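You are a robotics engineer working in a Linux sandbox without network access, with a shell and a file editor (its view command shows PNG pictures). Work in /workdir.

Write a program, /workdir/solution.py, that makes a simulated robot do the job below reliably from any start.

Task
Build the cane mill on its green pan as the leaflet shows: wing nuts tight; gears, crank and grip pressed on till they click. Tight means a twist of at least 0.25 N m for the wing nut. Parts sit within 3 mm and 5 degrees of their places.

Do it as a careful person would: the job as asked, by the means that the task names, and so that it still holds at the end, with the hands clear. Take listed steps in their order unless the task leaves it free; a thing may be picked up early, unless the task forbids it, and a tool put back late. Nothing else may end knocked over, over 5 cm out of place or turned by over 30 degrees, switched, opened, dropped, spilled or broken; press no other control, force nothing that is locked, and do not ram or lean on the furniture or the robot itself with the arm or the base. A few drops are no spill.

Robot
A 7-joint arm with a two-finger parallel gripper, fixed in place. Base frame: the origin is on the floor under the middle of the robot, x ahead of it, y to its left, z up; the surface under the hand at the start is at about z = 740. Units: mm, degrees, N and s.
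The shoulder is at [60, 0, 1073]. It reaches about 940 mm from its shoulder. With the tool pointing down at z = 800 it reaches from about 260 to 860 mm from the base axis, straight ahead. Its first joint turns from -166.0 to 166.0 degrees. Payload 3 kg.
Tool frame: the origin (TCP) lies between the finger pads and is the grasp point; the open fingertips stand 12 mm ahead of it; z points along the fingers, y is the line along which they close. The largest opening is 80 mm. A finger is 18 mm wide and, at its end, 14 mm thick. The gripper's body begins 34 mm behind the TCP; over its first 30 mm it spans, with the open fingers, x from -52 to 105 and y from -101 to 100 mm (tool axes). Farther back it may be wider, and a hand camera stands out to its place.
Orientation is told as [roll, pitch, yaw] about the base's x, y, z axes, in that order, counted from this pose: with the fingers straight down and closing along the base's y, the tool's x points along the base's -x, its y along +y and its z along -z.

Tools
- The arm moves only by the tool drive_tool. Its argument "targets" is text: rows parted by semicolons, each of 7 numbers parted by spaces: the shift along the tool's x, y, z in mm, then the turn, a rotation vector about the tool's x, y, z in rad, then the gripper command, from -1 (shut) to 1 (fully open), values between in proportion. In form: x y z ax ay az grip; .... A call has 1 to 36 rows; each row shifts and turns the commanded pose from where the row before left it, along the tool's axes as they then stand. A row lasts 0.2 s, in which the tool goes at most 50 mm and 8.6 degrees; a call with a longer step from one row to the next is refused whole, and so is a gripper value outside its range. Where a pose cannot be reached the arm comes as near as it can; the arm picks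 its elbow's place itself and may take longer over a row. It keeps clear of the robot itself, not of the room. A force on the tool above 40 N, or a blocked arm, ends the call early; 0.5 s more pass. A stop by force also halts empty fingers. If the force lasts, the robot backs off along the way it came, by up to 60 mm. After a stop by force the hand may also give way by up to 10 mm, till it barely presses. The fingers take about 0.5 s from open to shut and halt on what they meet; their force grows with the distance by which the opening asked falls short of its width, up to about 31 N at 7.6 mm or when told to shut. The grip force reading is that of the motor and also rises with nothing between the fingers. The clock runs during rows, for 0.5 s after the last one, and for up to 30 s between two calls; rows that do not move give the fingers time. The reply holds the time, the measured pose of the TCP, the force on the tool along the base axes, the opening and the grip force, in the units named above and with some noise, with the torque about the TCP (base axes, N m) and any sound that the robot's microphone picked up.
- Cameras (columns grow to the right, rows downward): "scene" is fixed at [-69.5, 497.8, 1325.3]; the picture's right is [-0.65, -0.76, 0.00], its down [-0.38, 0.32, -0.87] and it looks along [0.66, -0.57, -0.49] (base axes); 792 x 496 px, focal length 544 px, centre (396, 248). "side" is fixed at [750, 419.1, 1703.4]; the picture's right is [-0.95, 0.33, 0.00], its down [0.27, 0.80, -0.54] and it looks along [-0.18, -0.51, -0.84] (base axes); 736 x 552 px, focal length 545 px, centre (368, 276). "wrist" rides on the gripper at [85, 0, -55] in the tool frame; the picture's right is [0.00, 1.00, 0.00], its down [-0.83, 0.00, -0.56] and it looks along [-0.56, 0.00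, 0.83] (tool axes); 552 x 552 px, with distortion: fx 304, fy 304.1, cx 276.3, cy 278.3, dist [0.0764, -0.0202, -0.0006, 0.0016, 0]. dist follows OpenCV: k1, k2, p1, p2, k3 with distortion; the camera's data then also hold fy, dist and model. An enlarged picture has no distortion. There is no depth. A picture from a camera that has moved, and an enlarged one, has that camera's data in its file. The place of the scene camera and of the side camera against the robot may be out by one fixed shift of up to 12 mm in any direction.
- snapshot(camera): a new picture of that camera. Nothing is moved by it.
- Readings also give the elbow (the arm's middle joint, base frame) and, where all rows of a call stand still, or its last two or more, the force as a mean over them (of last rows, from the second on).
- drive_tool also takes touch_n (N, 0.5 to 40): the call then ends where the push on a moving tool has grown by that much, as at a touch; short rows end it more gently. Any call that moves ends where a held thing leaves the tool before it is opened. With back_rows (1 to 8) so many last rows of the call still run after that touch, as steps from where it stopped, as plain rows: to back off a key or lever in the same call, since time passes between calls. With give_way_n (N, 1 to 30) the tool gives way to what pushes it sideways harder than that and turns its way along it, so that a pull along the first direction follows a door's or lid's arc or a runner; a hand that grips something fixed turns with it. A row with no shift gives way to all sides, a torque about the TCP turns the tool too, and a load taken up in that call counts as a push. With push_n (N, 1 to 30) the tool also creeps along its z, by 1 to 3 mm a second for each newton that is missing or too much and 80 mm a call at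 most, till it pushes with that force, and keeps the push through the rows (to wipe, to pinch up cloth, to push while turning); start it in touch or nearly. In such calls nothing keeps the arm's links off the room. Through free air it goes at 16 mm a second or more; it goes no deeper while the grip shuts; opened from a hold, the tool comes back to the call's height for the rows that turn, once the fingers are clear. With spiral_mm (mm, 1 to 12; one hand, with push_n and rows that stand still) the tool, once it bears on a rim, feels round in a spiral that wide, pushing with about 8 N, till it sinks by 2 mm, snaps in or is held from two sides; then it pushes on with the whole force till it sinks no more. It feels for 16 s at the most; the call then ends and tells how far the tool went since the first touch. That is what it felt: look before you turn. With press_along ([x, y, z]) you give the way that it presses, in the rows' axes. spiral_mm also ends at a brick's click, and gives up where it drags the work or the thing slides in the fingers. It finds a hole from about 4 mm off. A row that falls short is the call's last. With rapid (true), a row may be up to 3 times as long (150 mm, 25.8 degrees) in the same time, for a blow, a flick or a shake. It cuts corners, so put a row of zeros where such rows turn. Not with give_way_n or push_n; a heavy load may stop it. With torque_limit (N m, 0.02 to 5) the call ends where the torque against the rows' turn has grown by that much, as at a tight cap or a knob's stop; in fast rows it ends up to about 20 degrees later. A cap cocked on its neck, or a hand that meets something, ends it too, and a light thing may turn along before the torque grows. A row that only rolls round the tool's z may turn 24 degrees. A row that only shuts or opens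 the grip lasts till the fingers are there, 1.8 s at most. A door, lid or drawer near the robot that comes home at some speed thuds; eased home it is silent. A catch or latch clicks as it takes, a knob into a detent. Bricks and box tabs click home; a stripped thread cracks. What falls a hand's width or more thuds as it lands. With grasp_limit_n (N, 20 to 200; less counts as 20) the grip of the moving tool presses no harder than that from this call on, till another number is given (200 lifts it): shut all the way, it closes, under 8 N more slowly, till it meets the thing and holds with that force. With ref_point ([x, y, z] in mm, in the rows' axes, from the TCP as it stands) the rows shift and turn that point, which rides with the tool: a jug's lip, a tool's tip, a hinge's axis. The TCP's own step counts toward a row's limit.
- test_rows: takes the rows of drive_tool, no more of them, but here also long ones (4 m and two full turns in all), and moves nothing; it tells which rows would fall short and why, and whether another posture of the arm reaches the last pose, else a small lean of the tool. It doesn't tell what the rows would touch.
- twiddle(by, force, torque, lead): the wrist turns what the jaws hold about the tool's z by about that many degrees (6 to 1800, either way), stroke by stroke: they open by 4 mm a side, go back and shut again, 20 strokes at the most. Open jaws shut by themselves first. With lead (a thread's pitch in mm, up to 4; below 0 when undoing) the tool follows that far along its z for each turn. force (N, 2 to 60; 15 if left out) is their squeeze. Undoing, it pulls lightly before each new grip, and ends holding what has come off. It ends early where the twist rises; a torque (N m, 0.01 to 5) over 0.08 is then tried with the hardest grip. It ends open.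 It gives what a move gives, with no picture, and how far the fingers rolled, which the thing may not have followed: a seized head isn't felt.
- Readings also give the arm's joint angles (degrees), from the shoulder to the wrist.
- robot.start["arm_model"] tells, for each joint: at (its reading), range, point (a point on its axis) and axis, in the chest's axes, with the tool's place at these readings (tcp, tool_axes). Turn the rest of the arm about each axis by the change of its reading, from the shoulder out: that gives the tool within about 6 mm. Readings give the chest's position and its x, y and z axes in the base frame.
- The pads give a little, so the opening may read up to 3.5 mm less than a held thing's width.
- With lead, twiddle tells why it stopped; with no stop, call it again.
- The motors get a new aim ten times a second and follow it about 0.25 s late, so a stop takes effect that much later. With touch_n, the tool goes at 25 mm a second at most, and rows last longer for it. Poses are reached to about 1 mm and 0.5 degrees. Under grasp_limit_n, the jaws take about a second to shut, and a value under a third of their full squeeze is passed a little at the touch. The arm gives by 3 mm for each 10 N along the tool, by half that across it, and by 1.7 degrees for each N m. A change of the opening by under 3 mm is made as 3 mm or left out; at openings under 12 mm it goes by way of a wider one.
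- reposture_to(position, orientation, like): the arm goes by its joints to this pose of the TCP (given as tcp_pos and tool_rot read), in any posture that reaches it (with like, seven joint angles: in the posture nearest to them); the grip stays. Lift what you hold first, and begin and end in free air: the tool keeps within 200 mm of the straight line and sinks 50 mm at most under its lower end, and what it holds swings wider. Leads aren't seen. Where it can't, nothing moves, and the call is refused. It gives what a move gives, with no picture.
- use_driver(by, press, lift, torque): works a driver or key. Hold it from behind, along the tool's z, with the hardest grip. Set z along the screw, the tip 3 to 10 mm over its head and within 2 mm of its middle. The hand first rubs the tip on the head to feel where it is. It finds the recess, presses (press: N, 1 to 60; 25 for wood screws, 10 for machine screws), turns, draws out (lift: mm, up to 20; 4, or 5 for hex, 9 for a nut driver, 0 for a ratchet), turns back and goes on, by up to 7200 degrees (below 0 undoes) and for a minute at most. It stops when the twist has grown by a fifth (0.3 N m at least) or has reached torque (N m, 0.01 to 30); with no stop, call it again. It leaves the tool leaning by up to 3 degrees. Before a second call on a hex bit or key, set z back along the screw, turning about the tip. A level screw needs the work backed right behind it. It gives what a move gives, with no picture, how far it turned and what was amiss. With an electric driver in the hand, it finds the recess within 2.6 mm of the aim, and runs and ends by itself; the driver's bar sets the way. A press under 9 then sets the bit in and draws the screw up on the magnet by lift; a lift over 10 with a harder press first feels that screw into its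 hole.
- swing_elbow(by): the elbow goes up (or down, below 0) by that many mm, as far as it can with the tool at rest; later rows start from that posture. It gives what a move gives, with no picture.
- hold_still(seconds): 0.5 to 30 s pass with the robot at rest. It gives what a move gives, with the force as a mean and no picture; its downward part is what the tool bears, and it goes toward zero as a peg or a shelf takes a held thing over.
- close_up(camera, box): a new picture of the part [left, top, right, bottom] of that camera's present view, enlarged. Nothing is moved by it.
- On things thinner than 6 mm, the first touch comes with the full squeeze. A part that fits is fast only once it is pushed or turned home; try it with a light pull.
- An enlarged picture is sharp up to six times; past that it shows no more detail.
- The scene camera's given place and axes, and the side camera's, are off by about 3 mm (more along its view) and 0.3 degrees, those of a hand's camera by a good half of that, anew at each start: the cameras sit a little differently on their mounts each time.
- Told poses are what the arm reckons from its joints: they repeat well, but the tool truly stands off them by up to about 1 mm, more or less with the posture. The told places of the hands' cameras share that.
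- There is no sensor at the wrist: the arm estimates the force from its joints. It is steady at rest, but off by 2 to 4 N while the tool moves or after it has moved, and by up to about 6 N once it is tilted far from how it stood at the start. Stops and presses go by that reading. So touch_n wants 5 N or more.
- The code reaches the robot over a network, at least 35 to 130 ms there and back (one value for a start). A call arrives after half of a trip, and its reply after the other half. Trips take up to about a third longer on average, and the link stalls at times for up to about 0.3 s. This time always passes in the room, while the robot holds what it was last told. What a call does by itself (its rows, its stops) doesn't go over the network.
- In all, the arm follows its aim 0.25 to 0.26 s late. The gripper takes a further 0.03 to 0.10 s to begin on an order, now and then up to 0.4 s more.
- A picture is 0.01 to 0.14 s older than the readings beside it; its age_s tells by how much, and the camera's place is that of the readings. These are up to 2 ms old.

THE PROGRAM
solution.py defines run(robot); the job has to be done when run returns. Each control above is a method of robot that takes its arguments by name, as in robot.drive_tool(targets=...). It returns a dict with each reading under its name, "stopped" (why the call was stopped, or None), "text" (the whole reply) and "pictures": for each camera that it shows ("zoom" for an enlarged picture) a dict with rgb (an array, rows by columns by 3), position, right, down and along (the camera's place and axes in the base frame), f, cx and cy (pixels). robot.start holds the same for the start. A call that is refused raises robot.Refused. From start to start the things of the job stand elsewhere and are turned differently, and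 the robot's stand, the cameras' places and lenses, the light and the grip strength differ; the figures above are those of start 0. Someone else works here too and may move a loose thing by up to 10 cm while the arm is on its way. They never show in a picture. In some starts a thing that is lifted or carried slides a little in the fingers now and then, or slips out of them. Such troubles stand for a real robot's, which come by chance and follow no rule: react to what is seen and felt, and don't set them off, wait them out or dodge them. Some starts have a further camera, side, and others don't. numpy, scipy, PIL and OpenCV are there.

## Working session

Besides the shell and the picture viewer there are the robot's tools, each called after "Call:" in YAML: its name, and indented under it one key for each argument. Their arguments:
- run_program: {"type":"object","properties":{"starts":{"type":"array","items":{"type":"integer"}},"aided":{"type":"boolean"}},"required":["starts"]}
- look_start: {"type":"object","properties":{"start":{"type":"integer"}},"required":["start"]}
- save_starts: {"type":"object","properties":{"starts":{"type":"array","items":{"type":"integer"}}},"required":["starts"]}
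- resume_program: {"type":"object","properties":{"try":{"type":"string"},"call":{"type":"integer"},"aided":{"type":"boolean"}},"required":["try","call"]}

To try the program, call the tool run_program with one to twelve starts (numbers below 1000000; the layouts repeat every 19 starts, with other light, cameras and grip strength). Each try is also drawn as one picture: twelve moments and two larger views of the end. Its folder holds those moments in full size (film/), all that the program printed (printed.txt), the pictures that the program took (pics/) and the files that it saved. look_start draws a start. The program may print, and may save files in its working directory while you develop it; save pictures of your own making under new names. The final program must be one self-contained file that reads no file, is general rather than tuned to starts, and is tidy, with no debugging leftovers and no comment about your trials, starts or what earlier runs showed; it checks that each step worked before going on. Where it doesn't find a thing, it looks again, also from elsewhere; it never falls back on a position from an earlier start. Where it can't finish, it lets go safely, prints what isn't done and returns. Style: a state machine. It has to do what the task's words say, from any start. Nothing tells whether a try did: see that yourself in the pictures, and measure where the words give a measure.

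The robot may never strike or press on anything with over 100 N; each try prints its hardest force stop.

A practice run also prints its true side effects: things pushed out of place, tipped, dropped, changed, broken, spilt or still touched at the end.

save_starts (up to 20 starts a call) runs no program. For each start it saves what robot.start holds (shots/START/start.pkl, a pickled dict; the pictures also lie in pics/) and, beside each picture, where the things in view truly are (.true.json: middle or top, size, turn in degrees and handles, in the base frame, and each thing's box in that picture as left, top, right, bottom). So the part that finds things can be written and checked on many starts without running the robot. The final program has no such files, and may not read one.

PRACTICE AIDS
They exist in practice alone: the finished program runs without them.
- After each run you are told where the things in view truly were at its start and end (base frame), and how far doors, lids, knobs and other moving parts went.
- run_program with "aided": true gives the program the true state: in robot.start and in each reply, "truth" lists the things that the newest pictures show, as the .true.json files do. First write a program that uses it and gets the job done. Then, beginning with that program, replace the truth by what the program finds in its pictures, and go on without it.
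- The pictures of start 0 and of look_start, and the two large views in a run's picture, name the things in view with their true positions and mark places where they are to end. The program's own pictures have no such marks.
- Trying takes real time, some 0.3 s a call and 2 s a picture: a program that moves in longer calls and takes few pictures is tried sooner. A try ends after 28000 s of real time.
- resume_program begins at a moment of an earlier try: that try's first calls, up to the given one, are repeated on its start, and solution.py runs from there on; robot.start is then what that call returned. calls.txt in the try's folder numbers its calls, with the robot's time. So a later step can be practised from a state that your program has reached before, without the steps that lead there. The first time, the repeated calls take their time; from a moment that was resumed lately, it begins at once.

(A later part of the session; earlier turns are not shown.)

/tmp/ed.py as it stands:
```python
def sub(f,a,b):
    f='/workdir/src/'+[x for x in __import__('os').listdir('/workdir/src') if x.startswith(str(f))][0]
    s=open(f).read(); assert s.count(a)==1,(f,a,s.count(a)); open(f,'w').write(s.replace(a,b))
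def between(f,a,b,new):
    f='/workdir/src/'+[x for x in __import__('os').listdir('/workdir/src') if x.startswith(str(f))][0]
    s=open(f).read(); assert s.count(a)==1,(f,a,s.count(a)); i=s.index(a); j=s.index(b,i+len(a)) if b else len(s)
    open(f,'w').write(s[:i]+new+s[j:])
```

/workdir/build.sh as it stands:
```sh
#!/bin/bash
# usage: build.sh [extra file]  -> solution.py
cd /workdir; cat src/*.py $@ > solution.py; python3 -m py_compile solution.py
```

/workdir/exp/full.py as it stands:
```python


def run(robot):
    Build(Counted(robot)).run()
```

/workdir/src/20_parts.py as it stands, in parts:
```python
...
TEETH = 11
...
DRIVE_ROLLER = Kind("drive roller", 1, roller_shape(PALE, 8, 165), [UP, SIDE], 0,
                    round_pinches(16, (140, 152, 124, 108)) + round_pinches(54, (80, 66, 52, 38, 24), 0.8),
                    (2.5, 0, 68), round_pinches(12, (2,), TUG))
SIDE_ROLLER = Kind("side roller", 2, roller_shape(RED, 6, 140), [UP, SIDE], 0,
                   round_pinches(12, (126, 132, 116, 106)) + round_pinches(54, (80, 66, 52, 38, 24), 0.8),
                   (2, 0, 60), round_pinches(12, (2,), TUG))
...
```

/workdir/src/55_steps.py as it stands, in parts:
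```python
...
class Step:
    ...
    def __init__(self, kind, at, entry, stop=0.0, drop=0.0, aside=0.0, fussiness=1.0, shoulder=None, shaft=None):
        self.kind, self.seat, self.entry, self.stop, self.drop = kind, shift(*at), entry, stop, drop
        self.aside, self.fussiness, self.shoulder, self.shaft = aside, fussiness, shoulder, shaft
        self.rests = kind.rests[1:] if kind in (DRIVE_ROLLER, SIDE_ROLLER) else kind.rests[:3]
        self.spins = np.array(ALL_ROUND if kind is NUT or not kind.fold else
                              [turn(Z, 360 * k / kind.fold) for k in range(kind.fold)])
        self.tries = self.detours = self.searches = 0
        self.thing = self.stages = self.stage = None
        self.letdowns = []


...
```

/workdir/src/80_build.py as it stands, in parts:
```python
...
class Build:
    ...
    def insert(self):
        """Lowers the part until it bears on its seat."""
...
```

```bash
cd /workdir; cat src/70_eyes.py
```

```text
# ---------------------------------------------------------------- looking

FOUND = 0.45
CLEARLY = 0.62
SURELY = 0.8
AS_SEEN = (20, 20, 1, 1, 1, 20)
IN_MILL = (4, 4, 3, 2, 2, 6)
ON_THREAD = (2, 2, 3, 1, 1, 20)
IN_FINGERS = (4, 1, 4, 0.8, 6, 4)


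class Eyes:
    """Finds things with the hand's camera and keeps the scene up to date."""

    def __init__(self, arm, scene, planner):
        self.arm, self.scene, self.planner = arm, scene, planner
        self.tint, self.doubts = None, []

    def sighting(self, picture, skip=None):
        if not self.scene.of(BASE):
            self.tint = commonest_tint(picture)
        return Sighting(picture, self.tint, self.scene.in_the_way(picture, skip))

    def fit(self, shape, T, pictures, slack, reaches, skip=None, **more):
        return fit(shape, T, pictures, slack, reaches, lambda p: self.scene.in_the_way(p, skip), **more)

    def view(self, targets, distance, **wishes):
        """Takes the camera to where it sees the targets; tells whether it got there."""
        place = self.planner.viewpoint(np.reshape(targets, (-1, 3)), distance, **wishes)
        return place is not None and self.planner.travel(*place)

    def station(self, azimuth, radius, height, pitch):
        """Takes the camera high over the table, looking away from the robot; tells whether it got there."""
        eye = carry(turn(Z, azimuth), (radius, 0, self.scene.floor + height))
        tool = tool_pose((0, 0, 0), azimuth, pitch)
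        tool = pose(at=eye - (tool @ self.arm.mount)[:3, 3]) @ tool
        postures, strain = self.arm.kinematics.solve(tool)
        return np.isfinite(strain[0]) and self.planner.travel(tool, postures[0])

    def scan(self, kinds=KINDS, sure=0.58):
        """Looks at all that is in view: forgets loose things that have left, and adds those that are missing."""
        scene, picture = self.scene, self.arm.photo()
        for thing in [t for t in scene.things if not t.fitted and t is not scene.held]:
            if self.has_left(thing, picture):
                log("  left", thing.kind.name, thing.middle)
                scene.forget(thing)
        sighting = self.sighting(picture)
        outline = sighting.table_outline()
        if outline is None:
            return
        fixed = [np.argwhere(picture.silhouette(t.shape, t.pose))[:, None, ::-1] for t in scene.things if t.fitted]
        within = np.zeros(picture.rgb.shape[:2], np.uint8)
        within = cv2.fillConvexPoly(within, cv2.convexHull(np.vstack([outline] + fixed).astype(np.int32)), 1) > 0
        corners = picture.ground(outline[:, 0], scene.floor)[:, :2]
        scene.extend_table(corners[np.linalg.norm(corners, axis=1) < 1300])
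        for colour in (GREEN, RED, PALE, BRASS, GREY):
            tried = np.zeros_like(within)
            while wanted := [kind for kind in scene.missing() if kind.colour == colour and kind in kinds]:
                patches = sighting.patches(colour, within & ~tried)
                if not patches:
                    break
                spot = picture.ground(patches[0].mean(0), scene.floor + 40)
                near = np.linalg.norm(spot[:2]) < 1100 and scene.on_table(spot) > 20
                thing = near and self.recognise(sighting, patches[0], wanted, sure)
                if thing:
                    scene.things.append(thing)
                    sighting.cover(thing.shape, thing.pose)
                else:
                    tried[patches[0][:, 1], patches[0][:, 0]] = True
                    self.doubts += [(colour, picture.ground(patches[0].mean(0), scene.floor + 15))] * int(near)

    def settle_doubts(self):
        """Looks from nearby at the patches that were not recognised, as long as things of their colour are missing."""
        doubts, seen = self.doubts, []
        for colour, spot in sorted(doubts, key=lambda doubt: np.linalg.norm(doubt[1][:2])):
            if self.scene.unexplained(colour, spot) and all(np.linalg.norm(spot - other) > 50 for other in seen):
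                seen.append(spot)
                log("  doubt", colour, spot)
                self.doubts = []
                if self.view(spot, 260 + max(k.shape.radius for k in self.scene.missing() if k.colour == colour)):
                    self.scan(sure=FOUND)
                for still in [p for c, p in self.doubts if c == colour and np.linalg.norm(p - spot) < 70][:1]:
                    self.puzzle_out(colour, still)
        self.doubts = []

    def stray(self, picture, colour):
        return Stray(picture, self.tint, self.scene.in_the_way(picture), self.scene.floor, colour)

    def puzzle_out(self, colour, spot):
        """Finds, from several sides, a missing part of the colour that leans or lies on something near the spot."""
        scene, strays, looks = self.scene, [], []
        kinds = [kind for kind in scene.missing() if kind.colour == colour and kind.pinches]
        if not kinds or not scene.unexplained(colour, spot):
            return
        around = np.vstack([np.eye(3), -np.eye(3)]) * (max(kind.shape.radius for kind in kinds) + 30)
        while len(strays) < 3 and len(looks) < len(strays) + 2 and self.view(spot + around / 8, 280, unlike=looks):
            stray = self.stray(self.arm.photo(spot + around), colour)
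            looks.append(stray.picture.camera[:3, 2])
            if stray.pick(spot):
                strays.append(stray)
                spot = meeting_point(strays) if len(strays) > 1 else stray.spot(stray.patch)
        if len(strays) < 2:
            return
        pictures = [stray.picture for stray in strays]
        T, edges, kind = max(((*self.fit_freely(kind.shape, likely_poses(kind, strays, 120), pictures), kind)
                              for kind in kinds), key=lambda found: found[1])
        log("  puzzled", kind.name, edges, carry(T, kind.shape.middle), angle(T[:3, 2], Z), len(strays), spot)
        if edges > FOUND + 0.05:
            scene.things.append(Thing(kind, T))

    def fit_freely(self, shape, guesses, pictures, skip=None):
        """The best fit, of any lean and at any height above the table, that the guesses lead to."""
        fits = [(T, 0.0) for T in guesses]
        for keep, reaches in ((24, (max(5, shape.radius / 8),)), (8, (4, 2.5)), (1, (2.5, 1.5, 1.2))):
            fits = [self.fit(shape, T, pictures, FREE, reaches, skip) for T, _ in fits]
            lowest = self.scene.floor - 2 * reaches[-1]
            fits = [(T, edges * (carry(T, shape.corners)[:, 2].min() > lowest)) for T, edges in fits]
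            fits = sorted(fits, key=lambda found: -found[1])[:keep]
        return fits[0]

    def scrutinise(self, thing):
        """Fits a loose thing from three sides, as it may lean on something."""
        pictures = []
        while len(pictures) < 3 and self.view(thing.marks, 190 + thing.shape.radius, skip=thing,
                                              unlike=[picture.camera[:3, 2] for picture in pictures]):
            pictures.append(self.arm.photo(np.vstack([thing.corners + offset for offset in (15, -15)])))
        if len(pictures) < 2:
            return
        leans = [turn(axis, lean) for axis in (X, Y, unit(X + Y), unit(X - Y)) for lean in (-24, -12, 12, 24)]
        guesses = [raised(about(thing.middle, lean) @ thing.pose, up) for lean in leans + [UP] for up in (0, 8, 18)]
        level = self.fit(thing.shape, thing.pose, pictures, AS_SEEN, (5, 2.5, 1.2), thing)
        free = self.fit_freely(thing.shape, guesses, pictures, thing)
        log("  scrutinised", thing.kind.name, level[1], free[1], gap(level[0], free[0]))
        T, edges = free if free[1] > level[1] + 0.04 else level
        if edges > FOUND:
            thing.pose = T

    def rummage(self, spot, kinds):
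        """Looks from three sides for missing parts that lie on or against known things around the spot."""
        scene, looks, seen = self.scene, [], []
        while len(looks) < 3 and set(kinds) & set(scene.missing()) and self.view(spot, 400, unlike=looks):
            picture = self.arm.photo(spot + 200 * np.array([X, Y, -X, -Y]))
            looks.append(picture.camera[:3, 2])
            for colour in {kind.colour for kind in scene.missing() if kind in kinds}:
                stray = self.stray(picture, colour)
                spots = [p for p in map(stray.spot, stray.found)
                         if scene.on_table(p) > 20 and np.linalg.norm(p - spot) < 260]
                for near in spots[:3]:
                    if all(np.linalg.norm(near - other) > 30 for other in seen):
                        seen.append(near)
                        log("  stray", colour, near)
                        self.puzzle_out(colour, near)

    def has_left(self, thing, picture):
        """Whether the picture shows bare table where the thing was."""
        if not picture.shows(picture.project(thing.middle), 30):
            return False
        sighting = self.sighting(picture, thing)
        inside = picture.silhouette(thing.shape, thing.pose, thing.kind.colour) > 0
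        seen = inside & ~sighting.covered
        if seen.sum() < max(60, 0.5 * inside.sum()):
            return False
        if np.mean(sighting.labels[seen] == TABLE) < (0.6 if thing.kind.colour == GREY else 0.3):
            return False
        return self.fit(thing.shape, thing.pose, [picture], ON_TABLE, (5, 2.5), thing)[1] < 0.35

    def recognise(self, sighting, patch, kinds, sure):
        """The thing, of one of the kinds, that a patch of colour belongs to."""
        scene, picture = self.scene, sighting.picture
        guesses = [(kind, T) for kind in kinds for T in sighting.guesses(kind, patch, scene.floor)]
        if not guesses or not picture.shows(patch, 2).all():
            return None
        close = self.arm.photo(np.vstack([carry(T, kind.shape.corners) for kind, T in guesses]))
        detail = self.sighting(close)

        def judge(kind, T, reach):
            slack = (1e3, 1e3, 5, 0.3, 0.3, 1e3) if kind is SLEEVE else ON_TABLE
            T, edges = self.fit(kind.shape, T, [close], slack, (reach, reach / 2 + 0.5, 1.7))
            return edges + 0.5 * detail.match(kind, T) - 0.08 * (T[2, 2] < -0.5), edges, kind, T

        def best(found):
            return max(found, key=lambda f: f[0])

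        def turned(kind, T, yaw):
            return about(carry(T, kind.shape.solids[0].corners.mean(0)), turn(Z, yaw)) @ T

        found = [judge(kind, T, max(5.0, kind.shape.radius / 12)) for kind, T in guesses]
        _, _, kind, T = best(found)
        for yaws in ((0, 8, -8), (180,)):
            others = [judge(kind, turned(kind, T, yaw), 4) for yaw in yaws]
            found += others + [judge(kind, near, 2.5) for near in nudged(best(others)[3], 3)]
        if 0.6 < best(found)[0] and best(found)[1] < CLEARLY + 0.08:
            found += [judge(kind, near, 3) for kind, T in guesses if kind is best(found)[2]
                      for yaw in (-3.5, 0, 3.5) for near in nudged(turned(kind, T, yaw), 3)]
        merit, edges, kind, T = best(found)
        shown = detail.share(kind.shape.solids[0], T)
        log("  recognise", kind.name, merit, edges, carry(T, kind.shape.middle).round(), shown)
        sure = 0.3 if kind is BASE else sure
        whole = shown > ((0.75 if edges > SURELY else 0.9) if kind.shape.radius > 100 else 0.4 if edges > 0.7 else 0.7)
        if edges < sure - 0.05 or merit < sure + 0.35 or not whole:
            return None
        thing = Thing(kind, T)
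        thing.picture = close
        return thing

    def search(self, kinds):
        """Looks around the spots where things were lost, and then over the whole table, for the missing kinds."""
        scene, ahead = self.scene, heading(self.scene.mill[:, 1])

        def missing():
            return [kind for kind in scene.missing() if kind in kinds]

        while scene.lost:
            kind, spot = scene.lost.pop()
            if kind in scene.missing() and self.view(spot, 420):
                self.scan()
                self.settle_doubts()
                if scene.near_mill(spot):
                    self.rummage(spot, [kind])
        for azimuths, radius, pitch in (((0, -44, 44, -22, 22), 380, 12), ((-70, 70, -35, 35, 0), 420, 30)):
            for azimuth in azimuths:
                if missing() and self.station(ahead + azimuth, radius, 470, pitch):
                    self.scan()
            self.settle_doubts()
        for holder in scene.of(BOARD) + scene.of(RACK) + scene.of(BASE):
            self.rummage(holder.middle, kinds)

    def find_leaflet(self, ahead):
        """Seeks the leaflet, which faces the robot, by its drawings; tells whether it was found."""
        shape, picture = LEAFLET.shape, self.arm.photo()
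        sighting = self.sighting(picture)
        ink = np.isin(sighting.labels, (RED, PALE, GREEN, BRASS)) & ~sighting.covered
        ink = cv2.GaussianBlur(ink.astype(np.float32), (0, 0), 1.5)
        drawings, points = Shape(shape.solids[2:]), shape.solids[0].skin(12)
        away = drawings.distance(points)
        inked, blank = points[away < 2][::4], points[away > 9][::18]
        points = np.vstack([inked, blank])
        weights = np.r_[np.full(len(inked), 1 / len(inked)), np.full(len(blank), -1.5 / len(blank))]
        feet = [(x, y, self.scene.floor) for x in range(600, 1200, 8) for y in range(-448, 449, 8)]
        feet = carry(turn(Z, ahead), feet)
        facings = [turn(Z, ahead - 90 + yaw) for yaw in range(-36, 37, 4)]
        scores = np.array([cv2.remap(ink, picture.project(feet[:, None] + carry(facing, points)).astype(np.float32),
                                     None, cv2.INTER_NEAREST) @ weights for facing in facings])
        found = []
        for _ in range(5):
            spot = feet[scores.max(0).argmax()]
            near = np.linalg.norm(feet - spot, axis=1) < 50
            for i in np.argsort(-scores[:, near].max(1))[:4]:
                T = pose(at=feet[near][scores[i, near].argmax()]) @ facings[i]
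                found.append(self.fit(shape, T, [picture], ON_TABLE, (10, 5, 3)))
            scores[:, near] = -1
        T, edges = max(found, key=lambda f: f[1])
        log("  leaflet", edges, T[:3, 3], heading(T[:, 0]), np.round([f[1] for f in found], 2).max(), np.median([f[1] for f in found]))
        if edges > 0.25:
            self.scene.things.append(Thing(LEAFLET, T))
            self.scene.things[-1].picture = picture
            self.scene.extend_table(self.scene.things[-1].corners)
        return edges > 0.25

    def calibrate(self):
        """Views the base from several sides to learn how the camera sits on the hand; tells how well that fits."""
        base, pictures = self.scene.of(BASE)[0], []
        targets = carry(base.pose, [(x, y, 50) for x in (-70, 70) for y in (-70, 20)])
        frame = carry(base.pose, [(x, y, z) for x in (-150, 150) for y, z in ((-95, 30), (20, 150))])
        for distance, toward in ((230, (0, 0.3, -1)), (260, (0.7, 0, -1)), (420, (0, 0.1, -1)),
                                 (260, (-0.7, 0, -1)), (250, (0, 0.9, -1))):
            if self.view(targets, distance, toward=base.pose[:3, :3] @ toward, skip=base):
                pictures.append(self.arm.photo(frame))
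        if len(pictures) < 3:
            return 0.0
        T, correction = base.pose, self.arm.correction
        prior = 1 / np.array([1e3, 1e3, 1e3, 0.002, 0.002, 1e3, 2, 2, 3, 0.005, 0.005, 0.005]) ** 2
        for reach in (5, 3, 2, 1.5, 1.5):
            traces = [Trace(p, BASE_EDGES, T, reach, self.scene.in_the_way(p, base), 800) for p in pictures]
            for width in reach * np.array([0.6, 0.4, 0.3]):
                H = np.diag(prior)
                g = prior * np.r_[0, 0, 0, np.cross(Z, T[:3, 2]), unscrew(correction)]
                for trace in traces:
                    error, weight = trace.misfit(T, width)
                    push, points, camera = trace.gradient(T), carry(T, trace.points), trace.picture.camera
                    J = np.hstack([push, np.cross(points - T[:3, 3], push), -push @ camera[:3, :3],
                                   -np.cross(points - camera[:3, 3], push) @ camera[:3, :3]])
                    weight = weight * 60 / (len(weight) + 60)
                    H, g = H + J.T @ (J * weight[:, None]), g + J.T @ (error * weight)
                step = -np.linalg.solve(H, g)
                T, correction = about(T[:3, 3], screw(step[:6])) @ T, correction @ screw(step[6:])
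                for picture in pictures:
                    picture.camera = picture.told @ correction
        base.pose, self.arm.correction = pose(turn(Z, heading(T[:, 0]))[:3, :3], T[:3, 3]), correction
        self.relevel(T[2, 3])
        return agreement(traces, T)

    def relevel(self, floor):
        """Fits the things again in the pictures they were found in, now that camera and table are better known."""
        rise, self.scene.floor = floor - self.scene.floor, floor
        for thing in self.scene.things:
            if thing.picture and thing.kind is not BASE:
                picture = thing.picture
                pixel = picture.project(thing.middle)
                picture.camera = picture.told @ self.arm.correction
                T = pose(at=picture.ground(pixel, thing.middle[2] + rise) - thing.middle) @ thing.pose
                thing.pose = self.fit(thing.shape, T, [picture], ON_TABLE, (3, 1.5), thing)[0]

    def best_fit(self, thing, guesses, picture, slack, reaches, **more):
        """The best fit of the thing from the guesses, tried in order until one fits clearly."""
        best = thing.pose, 0.0
        for guess in guesses:
            T, edges = self.fit(thing.shape, guess, [picture], slack, reaches, thing, **more)
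            if edges > best[1] + 0.02:
                best = T, edges
            if best[1] > CLEARLY:
                break
        return best

    def fit_lengthwise(self, thing, T, edges, picture):
        """A better fit, if there is one, along a long thing that lies flat, since its long edges fit anywhere."""
        shape = thing.shape
        length, along = shape.size.max(), T[:3, shape.size.argmax()]
        if length < 1.9 * np.median(shape.size) or abs(along[2]) > 0.5:
            return T, edges

        def merit(found):
            return found[1] - 0.08 * (found[0][2, 2] < -0.5)

        ways_up = [T] + [T @ about(shape.middle, turn(X, 180))] * bool(thing.kind is BRIDGE and T[2, 2] < -0.5)
        span = min(110, 0.6 * length) // 6 * 6
        rough = [self.fit(shape, pose(at=s * along) @ way, [picture], AS_SEEN, (3.5,), thing)
                 for way in ways_up for s in np.arange(-span, span + 1, 6)]
        best = max((self.fit(shape, guess, [picture], AS_SEEN, (2.5, 1.2), thing)
                    for guess, _ in sorted(rough, key=merit)[-4:]), key=merit)
        return best if merit(best) > merit((T, edges)) + 0.04 else (T, edges)

    def confirm(self, thing, slack=AS_SEEN):
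        """Fits the thing anew from where the camera is; tells whether it is about where it was thought to be."""
        picture = self.arm.photo(np.vstack([thing.corners + offset for offset in (8, -8)]))
        known = thing.pose
        afloat = thing.corners[:, 2].min() - self.scene.support(thing.middle)
        if thing.kind is SLEEVE and abs(known[2, 2]) > 0.995 and afloat < 20:
            known = raised(known, -afloat)
        guesses = [known] + [known @ turn(Z, spin) for spin in (11, -11) if thing.kind.fold == TEETH]
        guesses += nudged(known, 8) + nudged(known, 16) if slack is AS_SEEN else [raised(known, 4), raised(known, 9)]
        T, edges = self.best_fit(thing, guesses, picture, slack, (5, 2.5, 1.2))
        if edges < CLEARLY:
            guesses = [T] + nudged(known, 3, range(0, 360, 45)) + nudged(T, 3) + nudged(T, 5.5)
            T, edges = self.best_fit(thing, guesses, picture, slack, (2.5, 1.2))
        if slack is AS_SEEN and edges > 0.3 and (edges < SURELY or T[2, 2] < -0.5):
            T, edges = self.fit_lengthwise(thing, T, edges, picture)
        log("  confirm", thing.kind.name, edges, 0, carry(T, thing.shape.middle) - thing.middle, gap(T, thing.pose)[1])
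        if edges > FOUND:
            thing.pose = self.right_way_round(T, picture) if thing.kind is STRAINER else T
            thing.clear = edges > CLEARLY + 0.05
        return edges > FOUND

    @staticmethod
    def right_way_round(T, picture):
        """The strainer's pose, turned over if the end in view shows holes where it should not, or lacks them."""
        middle = STRAINER.shape.middle
        facing = unit(picture.eye - carry(T, middle)) @ T[:3, 2]
        disc = np.mgrid[-12:12:48j, -12:12:48j, 0:1].T[0] + 2 * middle * (facing > 0)
        pixels = picture.project(carry(T, disc)).astype(np.float32)
        if abs(facing) < 0.8 or not picture.shows(pixels).all():
            return T
        light = np.log(cv2.remap(picture.tones[..., 0], pixels, None, cv2.INTER_LINEAR) + 10)
        holes = np.std(light - cv2.GaussianBlur(light, (0, 0), 4)) > 0.05
        log("  holes", np.std(light - cv2.GaussianBlur(light, (0, 0), 4)), facing)
        return T if holes == (facing > 0) else T @ about(middle, turn(X, 180))

    def inspect(self, thing, slack=AS_SEEN):
        """Confirms the thing from a good viewpoint, or else from a second one."""
        looks = []
        for _ in range(2):
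            if self.view(thing.marks, 170 + thing.shape.radius, unlike=looks, skip=thing):
                if self.confirm(thing, slack):
                    return True
                looks.append((self.arm.tool @ self.arm.mount)[:3, 2])
        return False

    def check_held(self):
        """Measures how the held thing sits in the fingers; tells whether it was seen there."""
        scene, tool = self.scene, self.arm.tool
        thing = scene.held
        thing.pose = T = tool @ scene.in_hand
        picture = self.arm.photo(np.vstack([thing.corners, thing.corners - 10 * Z]))
        pads, closing = carry(tool, PAD_MIDDLE * Z), tool[:3, 1]
        across = unit(np.cross(closing, T[:3, 2] + 0.05 * tool[:3, 2]))
        axes = np.column_stack([across, closing, np.cross(across, closing)])

        def fitted(guess, reaches):
            return self.fit(thing.shape, guess, [picture], IN_FINGERS, reaches, thing, pivot=pads, axes=axes)

        def fitted_near(T, changes):
            rough = [fitted(pose(at=axes @ (x, 0, z)) @ about(pads, turn(closing, droop)) @ T @ turn(Z, spin), (2.5,))
                     for x, z, droop, spin in itertools.product(*changes)]
            return [fitted(guess, (2, 1.2)) for guess, _ in sorted(rough, key=lambda f: -f[1])[:6]]

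        def shown(T):
            return len(Trace(picture, thing.shape, T, 1, scene.in_the_way(picture, thing)).index)

        def merit(found):
            T, edges = found
            slid = np.linalg.norm(carry(T @ inverse(thing.pose), pads) - pads)
            surprise = (gap(T, thing.pose)[1] + slid) / math.sqrt(thing.kind.weight)
            return edges * min(1, shown(T) / expected) - 0.0015 * surprise

        expected = 0.6 * shown(T) + 1
        T, edges = fitted(T, (4, 2.5, 1.2))
        spins = (0, 11, -11) if thing.kind.fold == TEETH else (0,)
        for enough, *changes in ((0.8, (-4, 0, 4), (-5, 0, 5), range(-18, 19, 6), spins),
                                 (0.66, (-8, 0, 8), range(-24, 25, 8), range(-100, 101, 10), (0,)),
                                 (0.8, (-2, 0, 2), (-2, 0, 2), range(-6, 7, 3), (0,))):
            if edges < enough:
                found = max(fitted_near(T, changes), key=merit)
                T, edges = found if merit(found) > merit((T, edges)) + 0.02 else (T, edges)
        log("  held", edges, carry(T, thing.shape.middle) - thing.middle, unscrew(inverse(thing.pose) @ T)[3:] * 57.3)
        if edges > 0.35:
            thing.pose, scene.in_hand = T, inverse(tool) @ T
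        return edges > 0.35
```

```bash
cd /workdir; python3 - <<'P'
import sys; sys.path.insert(0,'/tmp')
from ed import *
sub('55',"""        self.rests = kind.rests[1:] if kind in (DRIVE_ROLLER, SIDE_ROLLER) else kind.rests[:3]
""","""        self.rests = kind.rests[1:] if kind in (DRIVE_ROLLER, SIDE_ROLLER) else kind.rests[:3 - (kind.fold == TEETH)]
""")
P
ls runs | tail -50 | tr '\n' ' '; for r in runs/02[6-9]* runs/03*; do [ -f $r/log.txt ] && echo -n "$r: " && grep -h " leaflet " $r/log.txt | awk '{for(i=1;i<=NF;i++) if($i=="leaflet") printf "%.2f ", $(i+1)}' && echo; done 2>/dev/null | awk '{printf "%s | ", $0}'; cat src/50_scene.py
```

```text
027_start13 027_start15 027_start16 027_start17 027_start18 028_start19 028_start20 028_start21 028_start22 029_start23 029_start25 029_start26 029_start27 029_start28 029_start29 029_start31 030_start32 030_start33 030_start34 030_start35 030_start36 030_start37 030_start38 031_start39 031_start40 031_start41 031_start42 031_start44 031_start45 031_start46 031_start47 032_start50 032_start51 032_start52 032_start53 032_start54 032_start55 032_start56 032_start57 033_start52 033_start54 033_start58 033_start59 033_start60 033_start61 033_start63 033_start64 033_start65 033_start66 035_start52 runs/026_start12: 0.36  | runs/026_start4: 0.31  | runs/026_start8: 0.37  | runs/026_start9: 0.36  | runs/027_start13: 0.36  | runs/027_start15: 0.47  | runs/027_start16: 0.40  | runs/027_start17: 0.45  | runs/027_start18: 0.48  | runs/028_start19: 0.36  | runs/028_start20: 0.40  | runs/028_start21: 0.37  | runs/028_start22: 0.38  | runs/029_start23: 0.36  | runs/029_start25: 0.39  | runs/029_start26: 0.34  | runs/029_start27: 0.41  | runs/029_start28: 0.34  | runs/029_start29: 0.36  | runs/029_start31: 0.33  | runs/030_start32: 0.41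  | runs/030_start33: 0.45  | runs/030_start34: 0.50  | runs/030_start35: 0.33  | runs/030_start36: 0.46  | runs/030_start37: 0.36  | runs/030_start38: 0.37  | runs/031_start39: 0.43  | runs/031_start40: 0.39  | runs/031_start41: 0.40  | runs/031_start42: 0.38  | runs/031_start44: 0.40  | runs/031_start45: 0.40  | runs/031_start46: 0.43  | runs/031_start47: 0.35  | runs/032_start50: 0.35  | runs/032_start51: 0.36  | runs/032_start52: 0.39  | runs/032_start53: 0.36  | runs/032_start54: 0.41  | runs/032_start55: 0.39  | runs/032_start56: 0.42  | runs/032_start57: 0.40  | runs/033_start52: 0.42  | runs/033_start54: 0.39  | runs/033_start58: 0.43  | runs/033_start59: 0.42  | runs/033_start60: 0.09 0.18 0.16  | runs/033_start61: 0.37  | runs/033_start63: 0.39  | runs/033_start64: 0.29  | runs/033_start65: 0.40  | runs/033_start66: 0.40  | runs/035_start52:  | 

# ---------------------------------------------------------------- what stands where

class Thing:
    def __init__(self, kind, T):
        self.kind, self.shape, self.pose = kind, kind.shape, T
        self.fitted = kind in (BASE, LEAFLET)
        self.picture, self.clear = None, False

    @property
    def middle(self):
        return carry(self.pose, self.shape.middle)

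    @property
    def corners(self):
        return carry(self.pose, self.shape.corners)

    @property
    def marks(self):
        """A few points spread over the thing."""
        skin = self.shape.skin(max(4, self.shape.radius // 5))
        return carry(self.pose, skin[::len(skin) // 40 + 1])


class Scene:
    """The things found so far, the one in the hand, the table, and the spots where things were lost from sight."""

    def __init__(self):
        self.things, self.held, self.in_hand, self.lost = [], None, None, []
        self.floor, self.table = TABLE_Z, np.zeros((0, 1, 2), np.float32)

    def of(self, kind):
        return [t for t in self.things if t.kind is kind]

    def loose(self, kind):
        return [t for t in self.of(kind) if not t.fitted]

    def missing(self):
        return [kind for kind in KINDS if len(self.of(kind)) < kind.count]

    def unexplained(self, colour, spot):
        """Whether a thing of the colour is missing, and no known thing is at the spot."""
        alike = [t for t in self.things if t.kind.colour == colour and not t.fitted]
        return (any(kind.colour == colour for kind in self.missing())
                and all(t.shape.distance(carry(inverse(t.pose), spot[None]))[0] > 8 for t in alike))

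    def near_mill(self, point):
        return BASE.shape.distance(carry(inverse(self.mill), np.r_[point[:2], self.floor + 20][None]))[0] < 60

    def forget(self, thing):
        self.things.remove(thing)
        self.lost.append((thing.kind, np.r_[thing.middle[:2], self.floor + 20]))

    @property
    def mill(self):
        return self.of(BASE)[0].pose

    def support(self, point):
        """Height of the table, or of the peg board, under the point."""
        on_board = any(board.shape.solids[0].distance(carry(inverse(board.pose), point) * (1, 1, 0) + Z) < 0
                       for board in self.of(BOARD))
        return self.floor + BOARD_HEIGHT * on_board

    def cloud(self, skip, fine=True):
        """Points on everything but the skipped thing and the one in the hand."""
        spacing = {True: 4, False: 12}[fine]
        skins = [carry(t.pose, t.shape.skin(max(spacing, t.shape.radius // 25)))
                 for t in self.things if t is not skip and t is not self.held]
        points = np.vstack(skins + [np.zeros((0, 3))])
        return points[points[:, 2] > self.floor + 3]

    def in_the_way(self, picture, skip=None):
        """The shapes that may hide something in the picture."""
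        shapes = [(t.shape, t.pose) for t in self.things if t is not skip
                  and (t.middle - picture.eye) @ picture.camera[:3, 2] > 0]
        return shapes + [(hand_shape(round(picture.opening)), picture.tool)]

    def extend_table(self, points):
        self.table = cv2.convexHull(np.vstack([self.table, points[:, None, :2].astype(np.float32)]))

    def on_table(self, point):
        """How far inside the table's edge the point is."""
        return cv2.pointPolygonTest(self.table, (float(point[0]), float(point[1])), True)
```

```bash
cd /workdir; ./build.sh exp/devlog.py exp/full.py
```

```text
(no output)
```

Call:
run_program:
  starts: [60,52,67,69,70,71,72,73,74,75]
  aided: true

```text
start 60: the program ran to its end; ended at 991 s after 677 calls; force stops 0; side effects: none; picture: runs/036_start60/film.png
truly, at the start (base frame, mm): side roller middle [536.0, 558.0, 810.0], turned 119.0 degrees; side roller middle [822.0, 397.0, 810.0], turned 133.0 degrees; drive roller middle [785.0, 94.0, 822.0], turned -59.0 degrees; spacer sleeve middle [617.0, 461.0, 796.0], turned -100.0 degrees; spacer sleeve middle [602.0, 382.0, 796.0], turned -100.0 degrees; mill bridge middle [701.0, -282.0, 750.0], turned -94.0 degrees; juice strainer middle [470.0, 258.0, 756.0], turned -143.0 degrees; wing nut middle [400.0, 202.0, 751.0], turned -141.0 degrees; wing nut middle [528.0, 419.0, 751.0], turned 108.0 degrees; brass gear middle [469.0, -416.0, 754.0], turned 171.0 degrees; steel gear middle [502.0, -137.0, 752.0], turned -14.0 degrees; steel gear middle [463.0, 6.0, 752.0], turned 18.0 degrees; mill crank middle [812.0, -310.0, 752.0], turned 72.0 degrees; crank grip middle [393.0, -286.0, 754.0], turned -81.0 degrees
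truly, at the end (base frame, mm): side roller middle [632.0, 156.0, 852.0], turned 172.0 degrees; side roller middle [632.0, 44.0, 852.0], turned -130.0 degrees; drive roller middle [632.0, 100.0, 865.0], turned -154.0 degrees; spacer sleeve middle [632.0, -25.0, 828.0], turned 156.0 degrees; spacer sleeve middle [631.0, 225.0, 828.0], turned -79.0 degrees; mill bridge middle [632.0, 100.0, 886.0], turned 90.0 degrees; juice strainer middle [560.0, 100.0, 786.0], turned 145.0 degrees; wing nut middle [632.0, 225.0, 907.0], turned 170.0 degrees; wing nut middle [632.0, -25.0, 907.0], turned 125.0 degrees; brass gear middle [632.0, 99.0, 911.0], turned 172.0 degrees; steel gear middle [632.0, 45.0, 910.0], turned 106.0 degrees; steel gear middle [632.0, 157.0, 910.0], turned 73.0 degrees; mill crank middle [633.0, 45.0, 947.0], turned -90.0 degrees; crank grip middle [633.0, -11.0, 967.0], turned -56.0 degrees
Done.

start 52: the program ran to its end; ended at 1264 s after 831 calls; force stops 0; side effects: none; picture: runs/036_start52/film.png
truly, at the start (base frame, mm): side roller middle [718.0, 429.0, 767.0], turned 175.0 degrees; side roller middle [848.0, 217.0, 810.0], turned 19.0 degrees; drive roller middle [562.0, 126.0, 767.0], turned 82.0 degrees; spacer sleeve middle [554.0, 323.0, 796.0], turned -104.0 degrees; spacer sleeve middle [535.0, 245.0, 796.0], turned -104.0 degrees; mill bridge middle [704.0, -519.0, 750.0], turned -92.0 degrees; juice strainer middle [743.0, -54.0, 756.0], turned -6.0 degrees; wing nut middle [486.0, 16.0, 751.0], turned -79.0 degrees; wing nut middle [472.0, 125.0, 751.0], turned -77.0 degrees; brass gear middle [396.0, -362.0, 754.0], turned -25.0 degrees; steel gear middle [780.0, -136.0, 752.0], turned 99.0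 degrees; steel gear middle [566.0, -504.0, 752.0], turned 110.0 degrees; mill crank middle [461.0, -103.0, 752.0], turned -98.0 degrees; crank grip middle [828.0, -439.0, 754.0], turned 89.0 degrees; peg board middle [545.0, 284.0, 754.0], turned -104.0 degrees
truly, at the end (base frame, mm): side roller middle [632.0, -44.0, 852.0], turned 60.0 degrees; side roller middle [632.0, -157.0, 852.0], turned -8.0 degrees; drive roller middle [632.0, -101.0, 865.0], turned 23.0 degrees; spacer sleeve middle [632.0, -225.0, 828.0], turned 10.0 degrees; spacer sleeve middle [632.0, 25.0, 828.0], turned -34.0 degrees; mill bridge middle [632.0, -101.0, 886.0], turned 90.0 degrees; juice strainer middle [561.0, -100.0, 786.0], turned -14.0 degrees; wing nut middle [632.0, 25.0, 907.0], turned -170.0 degrees; wing nut middle [632.0, -225.0, 907.0], turned 39.0 degrees; brass gear middle [633.0, -101.0, 911.0], turned 8.0 degrees; steel gear middle [632.0, -156.0, 910.0], turned 9.0 degrees; steel gear middle [632.0, -45.0, 910.0], turned -88.0 degrees; mill crank middle [632.0, -156.0, 946.0], turned -90.0 degrees; crank grip middle [632.0, -212.0, 966.0], turned -69.0 degrees
Done.

start 67: the program ran to its end; ended at 1192 s after 760 calls; force stops 0; side effects: none; picture: runs/036_start67/film.png
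truly, at the start (base frame, mm): side roller middle [817.0, 267.0, 810.0], turned 162.0 degrees; side roller middle [847.0, 404.0, 767.0], turned 92.0 degrees; drive roller middle [800.0, 13.0, 822.0], turned -107.0 degrees; spacer sleeve middle [541.0, 414.0, 796.0], turned -67.0 degrees; spacer sleeve middle [572.0, 340.0, 796.0], turned -67.0 degrees; mill bridge middle [754.0, -339.0, 750.0], turned -87.0 degrees; juice strainer middle [780.0, 181.0, 756.0], turned -86.0 degrees; wing nut middle [656.0, 264.0, 751.0], turned 4.0 degrees; wing nut middle [805.0, 103.0, 751.0], turned 52.0 degrees; brass gear middle [483.0, -288.0, 754.0], turned -105.0 degrees; steel gear middle [596.0, -412.0, 752.0], turned -94.0 degrees; steel gear middle [872.0, -339.0, 752.0], turned 77.0 degrees; mill crank middle [464.0, 10.0, 752.0], turned -165.0 degrees; crank grip middle [833.0, -121.0, 754.0], turned -43.0 degrees
truly, at the end (base frame, mm): side roller middle [682.0, 56.0, 852.0], turned 0.0 degrees; side roller middle [682.0, -56.0, 852.0], turned 165.0 degrees; drive roller middle [682.0, -1.0, 865.0], turned 55.0 degrees; spacer sleeve middle [682.0, -125.0, 828.0], turned -109.0 degrees; spacer sleeve middle [682.0, 125.0, 828.0], turned 165.0 degrees; mill bridge middle [682.0, 0.0, 886.0], turned 90.0 degrees; juice strainer middle [611.0, 0.0, 786.0], turned -120.0 degrees; wing nut middle [682.0, 125.0, 907.0], turned -46.0 degrees; wing nut middle [682.0, -125.0, 907.0], turned 61.0 degrees; brass gear middle [682.0, -1.0, 911.0], turned 172.0 degrees; steel gear middle [683.0, 56.0, 910.0], turned 6.0 degrees; steel gear middle [682.0, -55.0, 910.0], turned 106.0 degrees; mill crank middle [682.0, -55.0, 946.0], turned -90.0 degrees; crank grip middle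 [682.0, -112.0, 966.0], turned -93.0 degrees
Done.

start 69: the program ran to its end; ended at 1176 s after 756 calls; force stops 0; side effects: none; picture: runs/036_start69/film.png
truly, at the start (base frame, mm): side roller middle [889.0, 325.0, 810.0], turned -139.0 degrees; side roller middle [574.0, 154.0, 768.0], turned -63.0 degrees; drive roller middle [777.0, -96.0, 822.0], turned 48.0 degrees; spacer sleeve middle [520.0, 259.0, 796.0], turned -66.0 degrees; spacer sleeve middle [548.0, 206.0, 800.0], turned -79.0 degrees; mill bridge middle [489.0, -424.0, 750.0], turned -99.0 degrees; juice strainer middle [772.0, 65.0, 756.0], turned -36.0 degrees; wing nut middle [632.0, 260.0, 751.0], turned 99.0 degrees; wing nut middle [499.0, 388.0, 751.0], turned 175.0 degrees; brass gear middle [753.0, -536.0, 754.0], turned -29.0 degrees; steel gear middle [687.0, -373.0, 752.0], turned 174.0 degrees; steel gear middle [393.0, -100.0, 752.0], turned 176.0 degrees; mill crank middle [741.0, -268.0, 752.0], turned 25.0 degrees; crank grip middle [627.0, -547.0, 754.0], turned 151.0 degrees; peg board middle [536.0, 223.0, 754.0], turned -65.0 degrees
truly, at the end (base frame, mm): side roller middle [632.0, -106.0, 852.0], turned -1.0 degrees; side roller middle [632.0, 6.0, 852.0], turned -92.0 degrees; drive roller middle [632.0, -50.0, 865.0], turned -37.0 degrees; spacer sleeve middle [632.0, 75.0, 828.0], turned -105.0 degrees; spacer sleeve middle [632.0, -175.0, 828.0], turned -23.0 degrees; mill bridge middle [633.0, -50.0, 886.0], turned -90.0 degrees; juice strainer middle [561.0, -51.0, 786.0], turned 162.0 degrees; wing nut middle [632.0, -175.0, 907.0], turned -95.0 degrees; wing nut middle [632.0, 75.0, 907.0], turned -110.0 degrees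; brass gear middle [632.0, -51.0, 911.0], turned 171.0 degrees; steel gear middle [632.0, -106.0, 910.0], turned 143.0 degrees; steel gear middle [632.0, 6.0, 910.0], turned 145.0 degrees; mill crank middle [633.0, -105.0, 947.0], turned -90.0 degrees; crank grip middle [633.0, -162.0, 966.0], turned -97.0 degrees
Done.

start 70: the program ran to its end; ended at 552 s after 295 calls; force stops 0; side effects: none; picture: runs/036_start70/film.png
truly, at the start (base frame, mm): side roller middle [817.0, 458.0, 810.0], turned -128.0 degrees; side roller middle [764.0, 403.0, 767.0], turned -90.0 degrees; drive roller middle [367.0, 283.0, 822.0], turned 29.0 degrees; spacer sleeve middle [469.0, 442.0, 796.0], turned -108.0 degrees; spacer sleeve middle [444.0, 366.0, 796.0], turned -108.0 degrees; mill bridge middle [615.0, -293.0, 750.0], turned -89.0 degrees; juice strainer middle [391.0, 107.0, 756.0], turned 113.0 degrees; wing nut middle [734.0, 271.0, 751.0], turned 15.0 degrees; wing nut middle [447.0, 534.0, 751.0], turned 148.0 degrees; brass gear middle [713.0, -134.0, 754.0], turned -176.0 degrees; steel gear middle [706.0, 98.0, 752.0], turned 21.0 degrees; steel gear middle [443.0, -224.0, 752.0], turned -32.0 degrees; mill crank middle [545.0, -304.0, 752.0], turned -87.0 degrees; crank grip middle [786.0, -206.0, 754.0], turned -175.0 degrees
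truly, at the end (base frame, mm): side roller middle [887.0, 481.0, 767.0], turned -69.0 degrees; side roller middle [582.0, 156.0, 852.0], turned 36.0 degrees; drive roller middle [582.0, 100.0, 865.0], turned -79.0 degrees; spacer sleeve middle [469.0, 442.0, 796.0], turned -108.0 degrees; spacer sleeve middle [444.0, 366.0, 796.0], turned -108.0 degrees; mill bridge middle [615.0, -293.0, 750.0], turned -89.0 degrees; juice strainer middle [511.0, 99.0, 786.0], turned 124.0 degrees; wing nut middle [734.0, 271.0, 751.0], turned 15.0 degrees; wing nut middle [447.0, 534.0, 751.0], turned 148.0 degrees; brass gear middle [713.0, -134.0, 754.0], turned -176.0 degrees; steel gear middle [706.0, 98.0, 752.0], turned 21.0 degrees; steel gear middle [443.0, -224.0, 752.0], turned -32.0 degrees; mill crank middle [545.0, -304.0, 752.0], turned -87.0 degrees; crank grip middle [786.0, -206.0, 754.0], turned -175.0 degrees
Not done: side roller, sleeve, sleeve, bridge, wing nut, wing nut, brass gear, steel gear, steel gear, crank, grip

start 71: the program ran to its end; ended at 1083 s after 703 calls; force stops 0; side effects: none; picture: runs/036_start71/film.png
truly, at the start (base frame, mm): side roller middle [718.0, 429.0, 767.0], turned 175.0 degrees; side roller middle [848.0, 217.0, 810.0], turned 19.0 degrees; drive roller middle [562.0, 126.0, 767.0], turned 82.0 degrees; spacer sleeve middle [554.0, 323.0, 796.0], turned -104.0 degrees; spacer sleeve middle [535.0, 245.0, 796.0], turned -104.0 degrees; mill bridge middle [704.0, -519.0, 750.0], turned -92.0 degrees; juice strainer middle [743.0, -54.0, 756.0], turned -6.0 degrees; wing nut middle [486.0, 17.0, 751.0], turned -79.0 degrees; wing nut middle [472.0, 125.0, 751.0], turned -77.0 degrees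; brass gear middle [396.0, -362.0, 754.0], turned -25.0 degrees; steel gear middle [780.0, -136.0, 752.0], turned 99.0 degrees; steel gear middle [566.0, -504.0, 752.0], turned 110.0 degrees; mill crank middle [461.0, -103.0, 752.0], turned -98.0 degrees; crank grip middle [828.0, -439.0, 754.0], turned 89.0 degrees; peg board middle [545.0, 284.0, 754.0], turned -104.0 degrees; roller rack middle [692.0, 211.0, 749.0], turned -91.0 degrees
truly, at the end (base frame, mm): side roller middle [632.0, -44.0, 852.0], turned 59.0 degrees; side roller middle [632.0, -156.0, 852.0], turned 148.0 degrees; drive roller middle [632.0, -100.0, 865.0], turned 23.0 degrees; spacer sleeve middle [632.0, -225.0, 828.0], turned 118.0 degrees; spacer sleeve middle [633.0, 25.0, 828.0], turned 146.0 degrees; mill bridge middle [632.0, -100.0, 886.0], turned 90.0 degrees; juice strainer middle [561.0, -100.0, 786.0], turned -11.0 degrees; wing nut middle [632.0, 25.0, 907.0], turned -56.0 degrees; wing nut middle [632.0, -225.0, 907.0], turned 43.0 degrees; brass gear middle [632.0, -101.0, 911.0], turned 172.0 degrees; steel gear middle [632.0, -156.0, 910.0], turned 8.0 degrees; steel gear middle [632.0, -43.0, 910.0], turned 76.0 degrees; mill crank middle [631.0, -155.0, 947.0], turned -91.0 degrees; crank grip middle [630.0, -211.0, 967.0], turned -54.0 degrees
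Done.

start 72: the program ran to its end; ended at 937 s after 634 calls; force stops 0; side effects: none; picture: runs/036_start72/film.png
truly, at the start (base frame, mm): side roller middle [846.0, 211.0, 810.0], turned -157.0 degrees; side roller middle [729.0, 60.0, 810.0], turned -12.0 degrees; drive roller middle [411.0, 124.0, 822.0], turned -108.0 degrees; spacer sleeve middle [500.0, 275.0, 796.0], turned -84.0 degrees; spacer sleeve middle [509.0, 195.0, 796.0], turned -84.0 degrees; mill bridge middle [716.0, -413.0, 750.0], turned -80.0 degrees; juice strainer middle [348.0, -95.0, 756.0], turned 100.0 degrees; wing nut middle [768.0, 129.0, 751.0], turned -176.0 degrees; wing nut middle [686.0, -25.0, 751.0], turned -112.0 degrees; brass gear middle [405.0, -273.0, 754.0], turned 54.0 degrees; steel gear middle [449.0, -448.0, 752.0], turned -56.0 degrees; steel gear middle [584.0, -492.0, 752.0], turned 149.0 degrees; mill crank middle [589.0, -339.0, 752.0], turned 107.0 degrees; crank grip middle [400.0, -559.0, 754.0], turned 155.0 degrees
truly, at the end (base frame, mm): side roller middle [582.0, -156.0, 852.0], turned -34.0 degrees; side roller middle [582.0, -44.0, 852.0], turned 155.0 degrees; drive roller middle [582.0, -100.0, 865.0], turned -136.0 degrees; spacer sleeve middle [582.0, -225.0, 828.0], turned 173.0 degrees; spacer sleeve middle [583.0, 25.0, 828.0], turned 146.0 degrees; mill bridge middle [582.0, -100.0, 886.0], turned 90.0 degrees; juice strainer middle [510.0, -100.0, 786.0], turned 113.0 degrees; wing nut middle [582.0, -225.0, 907.0], turned 64.0 degrees; wing nut middle [582.0, 25.0, 907.0], turned -125.0 degrees; brass gear middle [583.0, -101.0, 911.0], turned -58.0 degrees; steel gear middle [582.0, -45.0, 910.0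], turned -122.0 degrees; steel gear middle [582.0, -155.0, 910.0], turned 102.0 degrees; mill crank middle [582.0, -154.0, 947.0], turned -90.0 degrees; crank grip middle [582.0, -211.0, 967.0], turned -74.0 degrees
Done.

start 73: the program ran to its end; ended at 1037 s after 716 calls; force stops 0; side effects: none; picture: runs/036_start73/film.png
truly, at the start (base frame, mm): side roller middle [123.0, 685.0, 810.0], turned -62.0 degrees; side roller middle [201.0, 633.0, 810.0], turned 25.0 degrees; drive roller middle [449.0, 732.0, 822.0], turned 81.0 degrees; spacer sleeve middle [187.0, 754.0, 796.0], turned -47.0 degrees; spacer sleeve middle [242.0, 696.0, 796.0], turned -47.0 degrees; mill bridge middle [749.0, 373.0, 750.0], turned -40.0 degrees; juice strainer middle [223.0, 465.0, 756.0], turned 91.0 degrees; wing nut middle [241.0, 550.0, 751.0], turned -150.0 degrees; wing nut middle [61.0, 780.0, 751.0], turned 4.0 degrees; brass gear middle [742.0, 191.0, 754.0], turned 114.0 degrees; steel gear middle [293.0, 397.0, 752.0], turned 87.0 degrees; steel gear middle [600.0, 99.0, 752.0], turned -6.0 degrees; mill crank middle [551.0, 613.0, 752.0], turned 160.0 degrees; crank grip middle [434.0, 215.0, 754.0], turned 5.0 degrees
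truly, at the end (base frame, mm): side roller middle [522.0, 443.0, 852.0], turned 159.0 degrees; side roller middle [443.0, 522.0, 852.0], turned 37.0 degrees; drive roller middle [483.0, 482.0, 865.0], turned -105.0 degrees; spacer sleeve middle [571.0, 393.0, 828.0], turned 59.0 degrees; spacer sleeve middle [394.0, 571.0, 828.0], turned 133.0 degrees; mill bridge middle [483.0, 483.0, 886.0], turned 135.0 degrees; juice strainer middle [433.0, 433.0, 786.0], turned 82.0 degrees; wing nut middle [394.0, 571.0, 907.0], turned -116.0 degrees; wing nut middle [571.0, 394.0, 907.0], turned -49.0 degrees; brass gear middle [484.0, 482.0, 911.0], turned 21.0 degrees; steel gear middle [443.0, 521.0, 910.0], turned -111.0 degrees; steel gear middle [522.0, 443.0, 910.0], turned 53.0 degrees; mill crank middle [522.0, 444.0, 946.0], turned -44.0 degrees; crank grip middle [563.0, 405.0, 966.0], turned -45.0 degrees
Done.

start 74: the program ran to its end; ended at 1103 s after 727 calls; force stops 0; side effects: none; picture: runs/036_start74/film.png
truly, at the start (base frame, mm): side roller middle [874.0, 323.0, 767.0], turned 90.0 degrees; side roller middle [759.0, 301.0, 767.0], turned 54.0 degrees; drive roller middle [355.0, 130.0, 822.0], turned -97.0 degrees; spacer sleeve middle [516.0, 329.0, 796.0], turned -82.0 degrees; spacer sleeve middle [527.0, 250.0, 796.0], turned -82.0 degrees; mill bridge middle [651.0, -435.0, 750.0], turned -48.0 degrees; juice strainer middle [438.0, 349.0, 756.0], turned -64.0 degrees; wing nut middle [504.0, 468.0, 751.0], turned 138.0 degrees; wing nut middle [715.0, 194.0, 751.0], turned -12.0 degrees; brass gear middle [473.0, -438.0, 754.0], turned -36.0 degrees; steel gear middle [434.0, 66.0, 752.0], turned -179.0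 degrees; steel gear middle [678.0, 76.0, 752.0], turned -116.0 degrees; mill crank middle [393.0, -144.0, 752.0], turned 144.0 degrees; crank grip middle [624.0, -223.0, 754.0], turned -111.0 degrees; peg board middle [522.0, 290.0, 754.0], turned -82.0 degrees; roller rack middle [650.0, 348.0, 749.0], turned -96.0 degrees
truly, at the end (base frame, mm): side roller middle [582.0, -56.0, 852.0], turned 168.0 degrees; side roller middle [582.0, 56.0, 852.0], turned 38.0 degrees; drive roller middle [582.0, -1.0, 865.0], turned -131.0 degrees; spacer sleeve middle [582.0, -126.0, 828.0], turned -155.0 degrees; spacer sleeve middle [582.0, 124.0, 828.0], turned 94.0 degrees; mill bridge middle [583.0, 0.0, 886.0], turned -90.0 degrees; juice strainer middle [511.0, 0.0, 786.0], turned 58.0 degrees; wing nut middle [582.0, 125.0, 907.0], turned -108.0 degrees; wing nut middle [582.0, -125.0, 907.0], turned -59.0 degrees; brass gear middle [583.0, -2.0, 911.0], turned -58.0 degrees; steel gear middle [582.0, 55.0, 910.0], turned -123.0 degrees; steel gear middle [582.0, -56.0, 910.0], turned 172.0 degrees; mill crank middle [583.0, -55.0, 946.0], turned -90.0 degrees; crank grip middle [583.0, -112.0, 966.0], turned -32.0 degrees
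Done.

start 75: the program ran to its end; ended at 1064 s after 691 calls; force stops 0; side effects: none; picture: runs/036_start75/film.png
truly, at the start (base frame, mm): side roller middle [769.0, 212.0, 767.0], turned -72.0 degrees; side roller middle [732.0, 274.0, 810.0], turned -6.0 degrees; drive roller middle [550.0, 31.0, 822.0], turned 28.0 degrees; spacer sleeve middle [553.0, 221.0, 796.0], turned -79.0 degrees; spacer sleeve middle [568.0, 142.0, 796.0], turned -79.0 degrees; mill bridge middle [724.0, -458.0, 750.0], turned -108.0 degrees; juice strainer middle [458.0, 186.0, 756.0], turned 114.0 degrees; wing nut middle [418.0, -248.0, 751.0], turned 146.0 degrees; wing nut middle [409.0, -79.0, 751.0], turned -30.0 degrees; brass gear middle [354.0, -384.0, 754.0], turned 164.0 degrees; steel gear middle [711.0, -196.0, 752.0], turned 92.0 degrees; steel gear middle [499.0, -586.0, 752.0], turned -119.0 degrees; mill crank middle [597.0, -472.0, 752.0], turned 94.0 degrees; crank grip middle [388.0, -601.0, 754.0], turned 31.0 degrees
truly, at the end (base frame, mm): side roller middle [582.0, -256.0, 852.0], turned -74.0 degrees; side roller middle [582.0, -144.0, 852.0], turned 45.0 degrees; drive roller middle [582.0, -201.0, 865.0], turned 148.0 degrees; spacer sleeve middle [582.0, -325.0, 828.0], turned 53.0 degrees; spacer sleeve middle [582.0, -75.0, 828.0], turned -119.0 degrees; mill bridge middle [582.0, -201.0, 886.0], turned 90.0 degrees; juice strainer middle [511.0, -200.0, 786.0], turned 64.0 degrees; wing nut middle [582.0, -75.0, 907.0], turned 75.0 degrees; wing nut middle [582.0, -325.0, 907.0], turned 103.0 degrees; brass gear middle [583.0, -202.0, 911.0], turned -25.0 degrees; steel gear middle [582.0, -144.0, 910.0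], turned 42.0 degrees; steel gear middle [582.0, -256.0, 910.0], turned 137.0 degrees; mill crank middle [582.0, -256.0, 946.0], turned -90.0 degrees; crank grip middle [582.0, -313.0, 966.0], turned -92.0 degrees; peg board middle [560.0, 182.0, 754.0], turned -79.0 degrees
Done.
```

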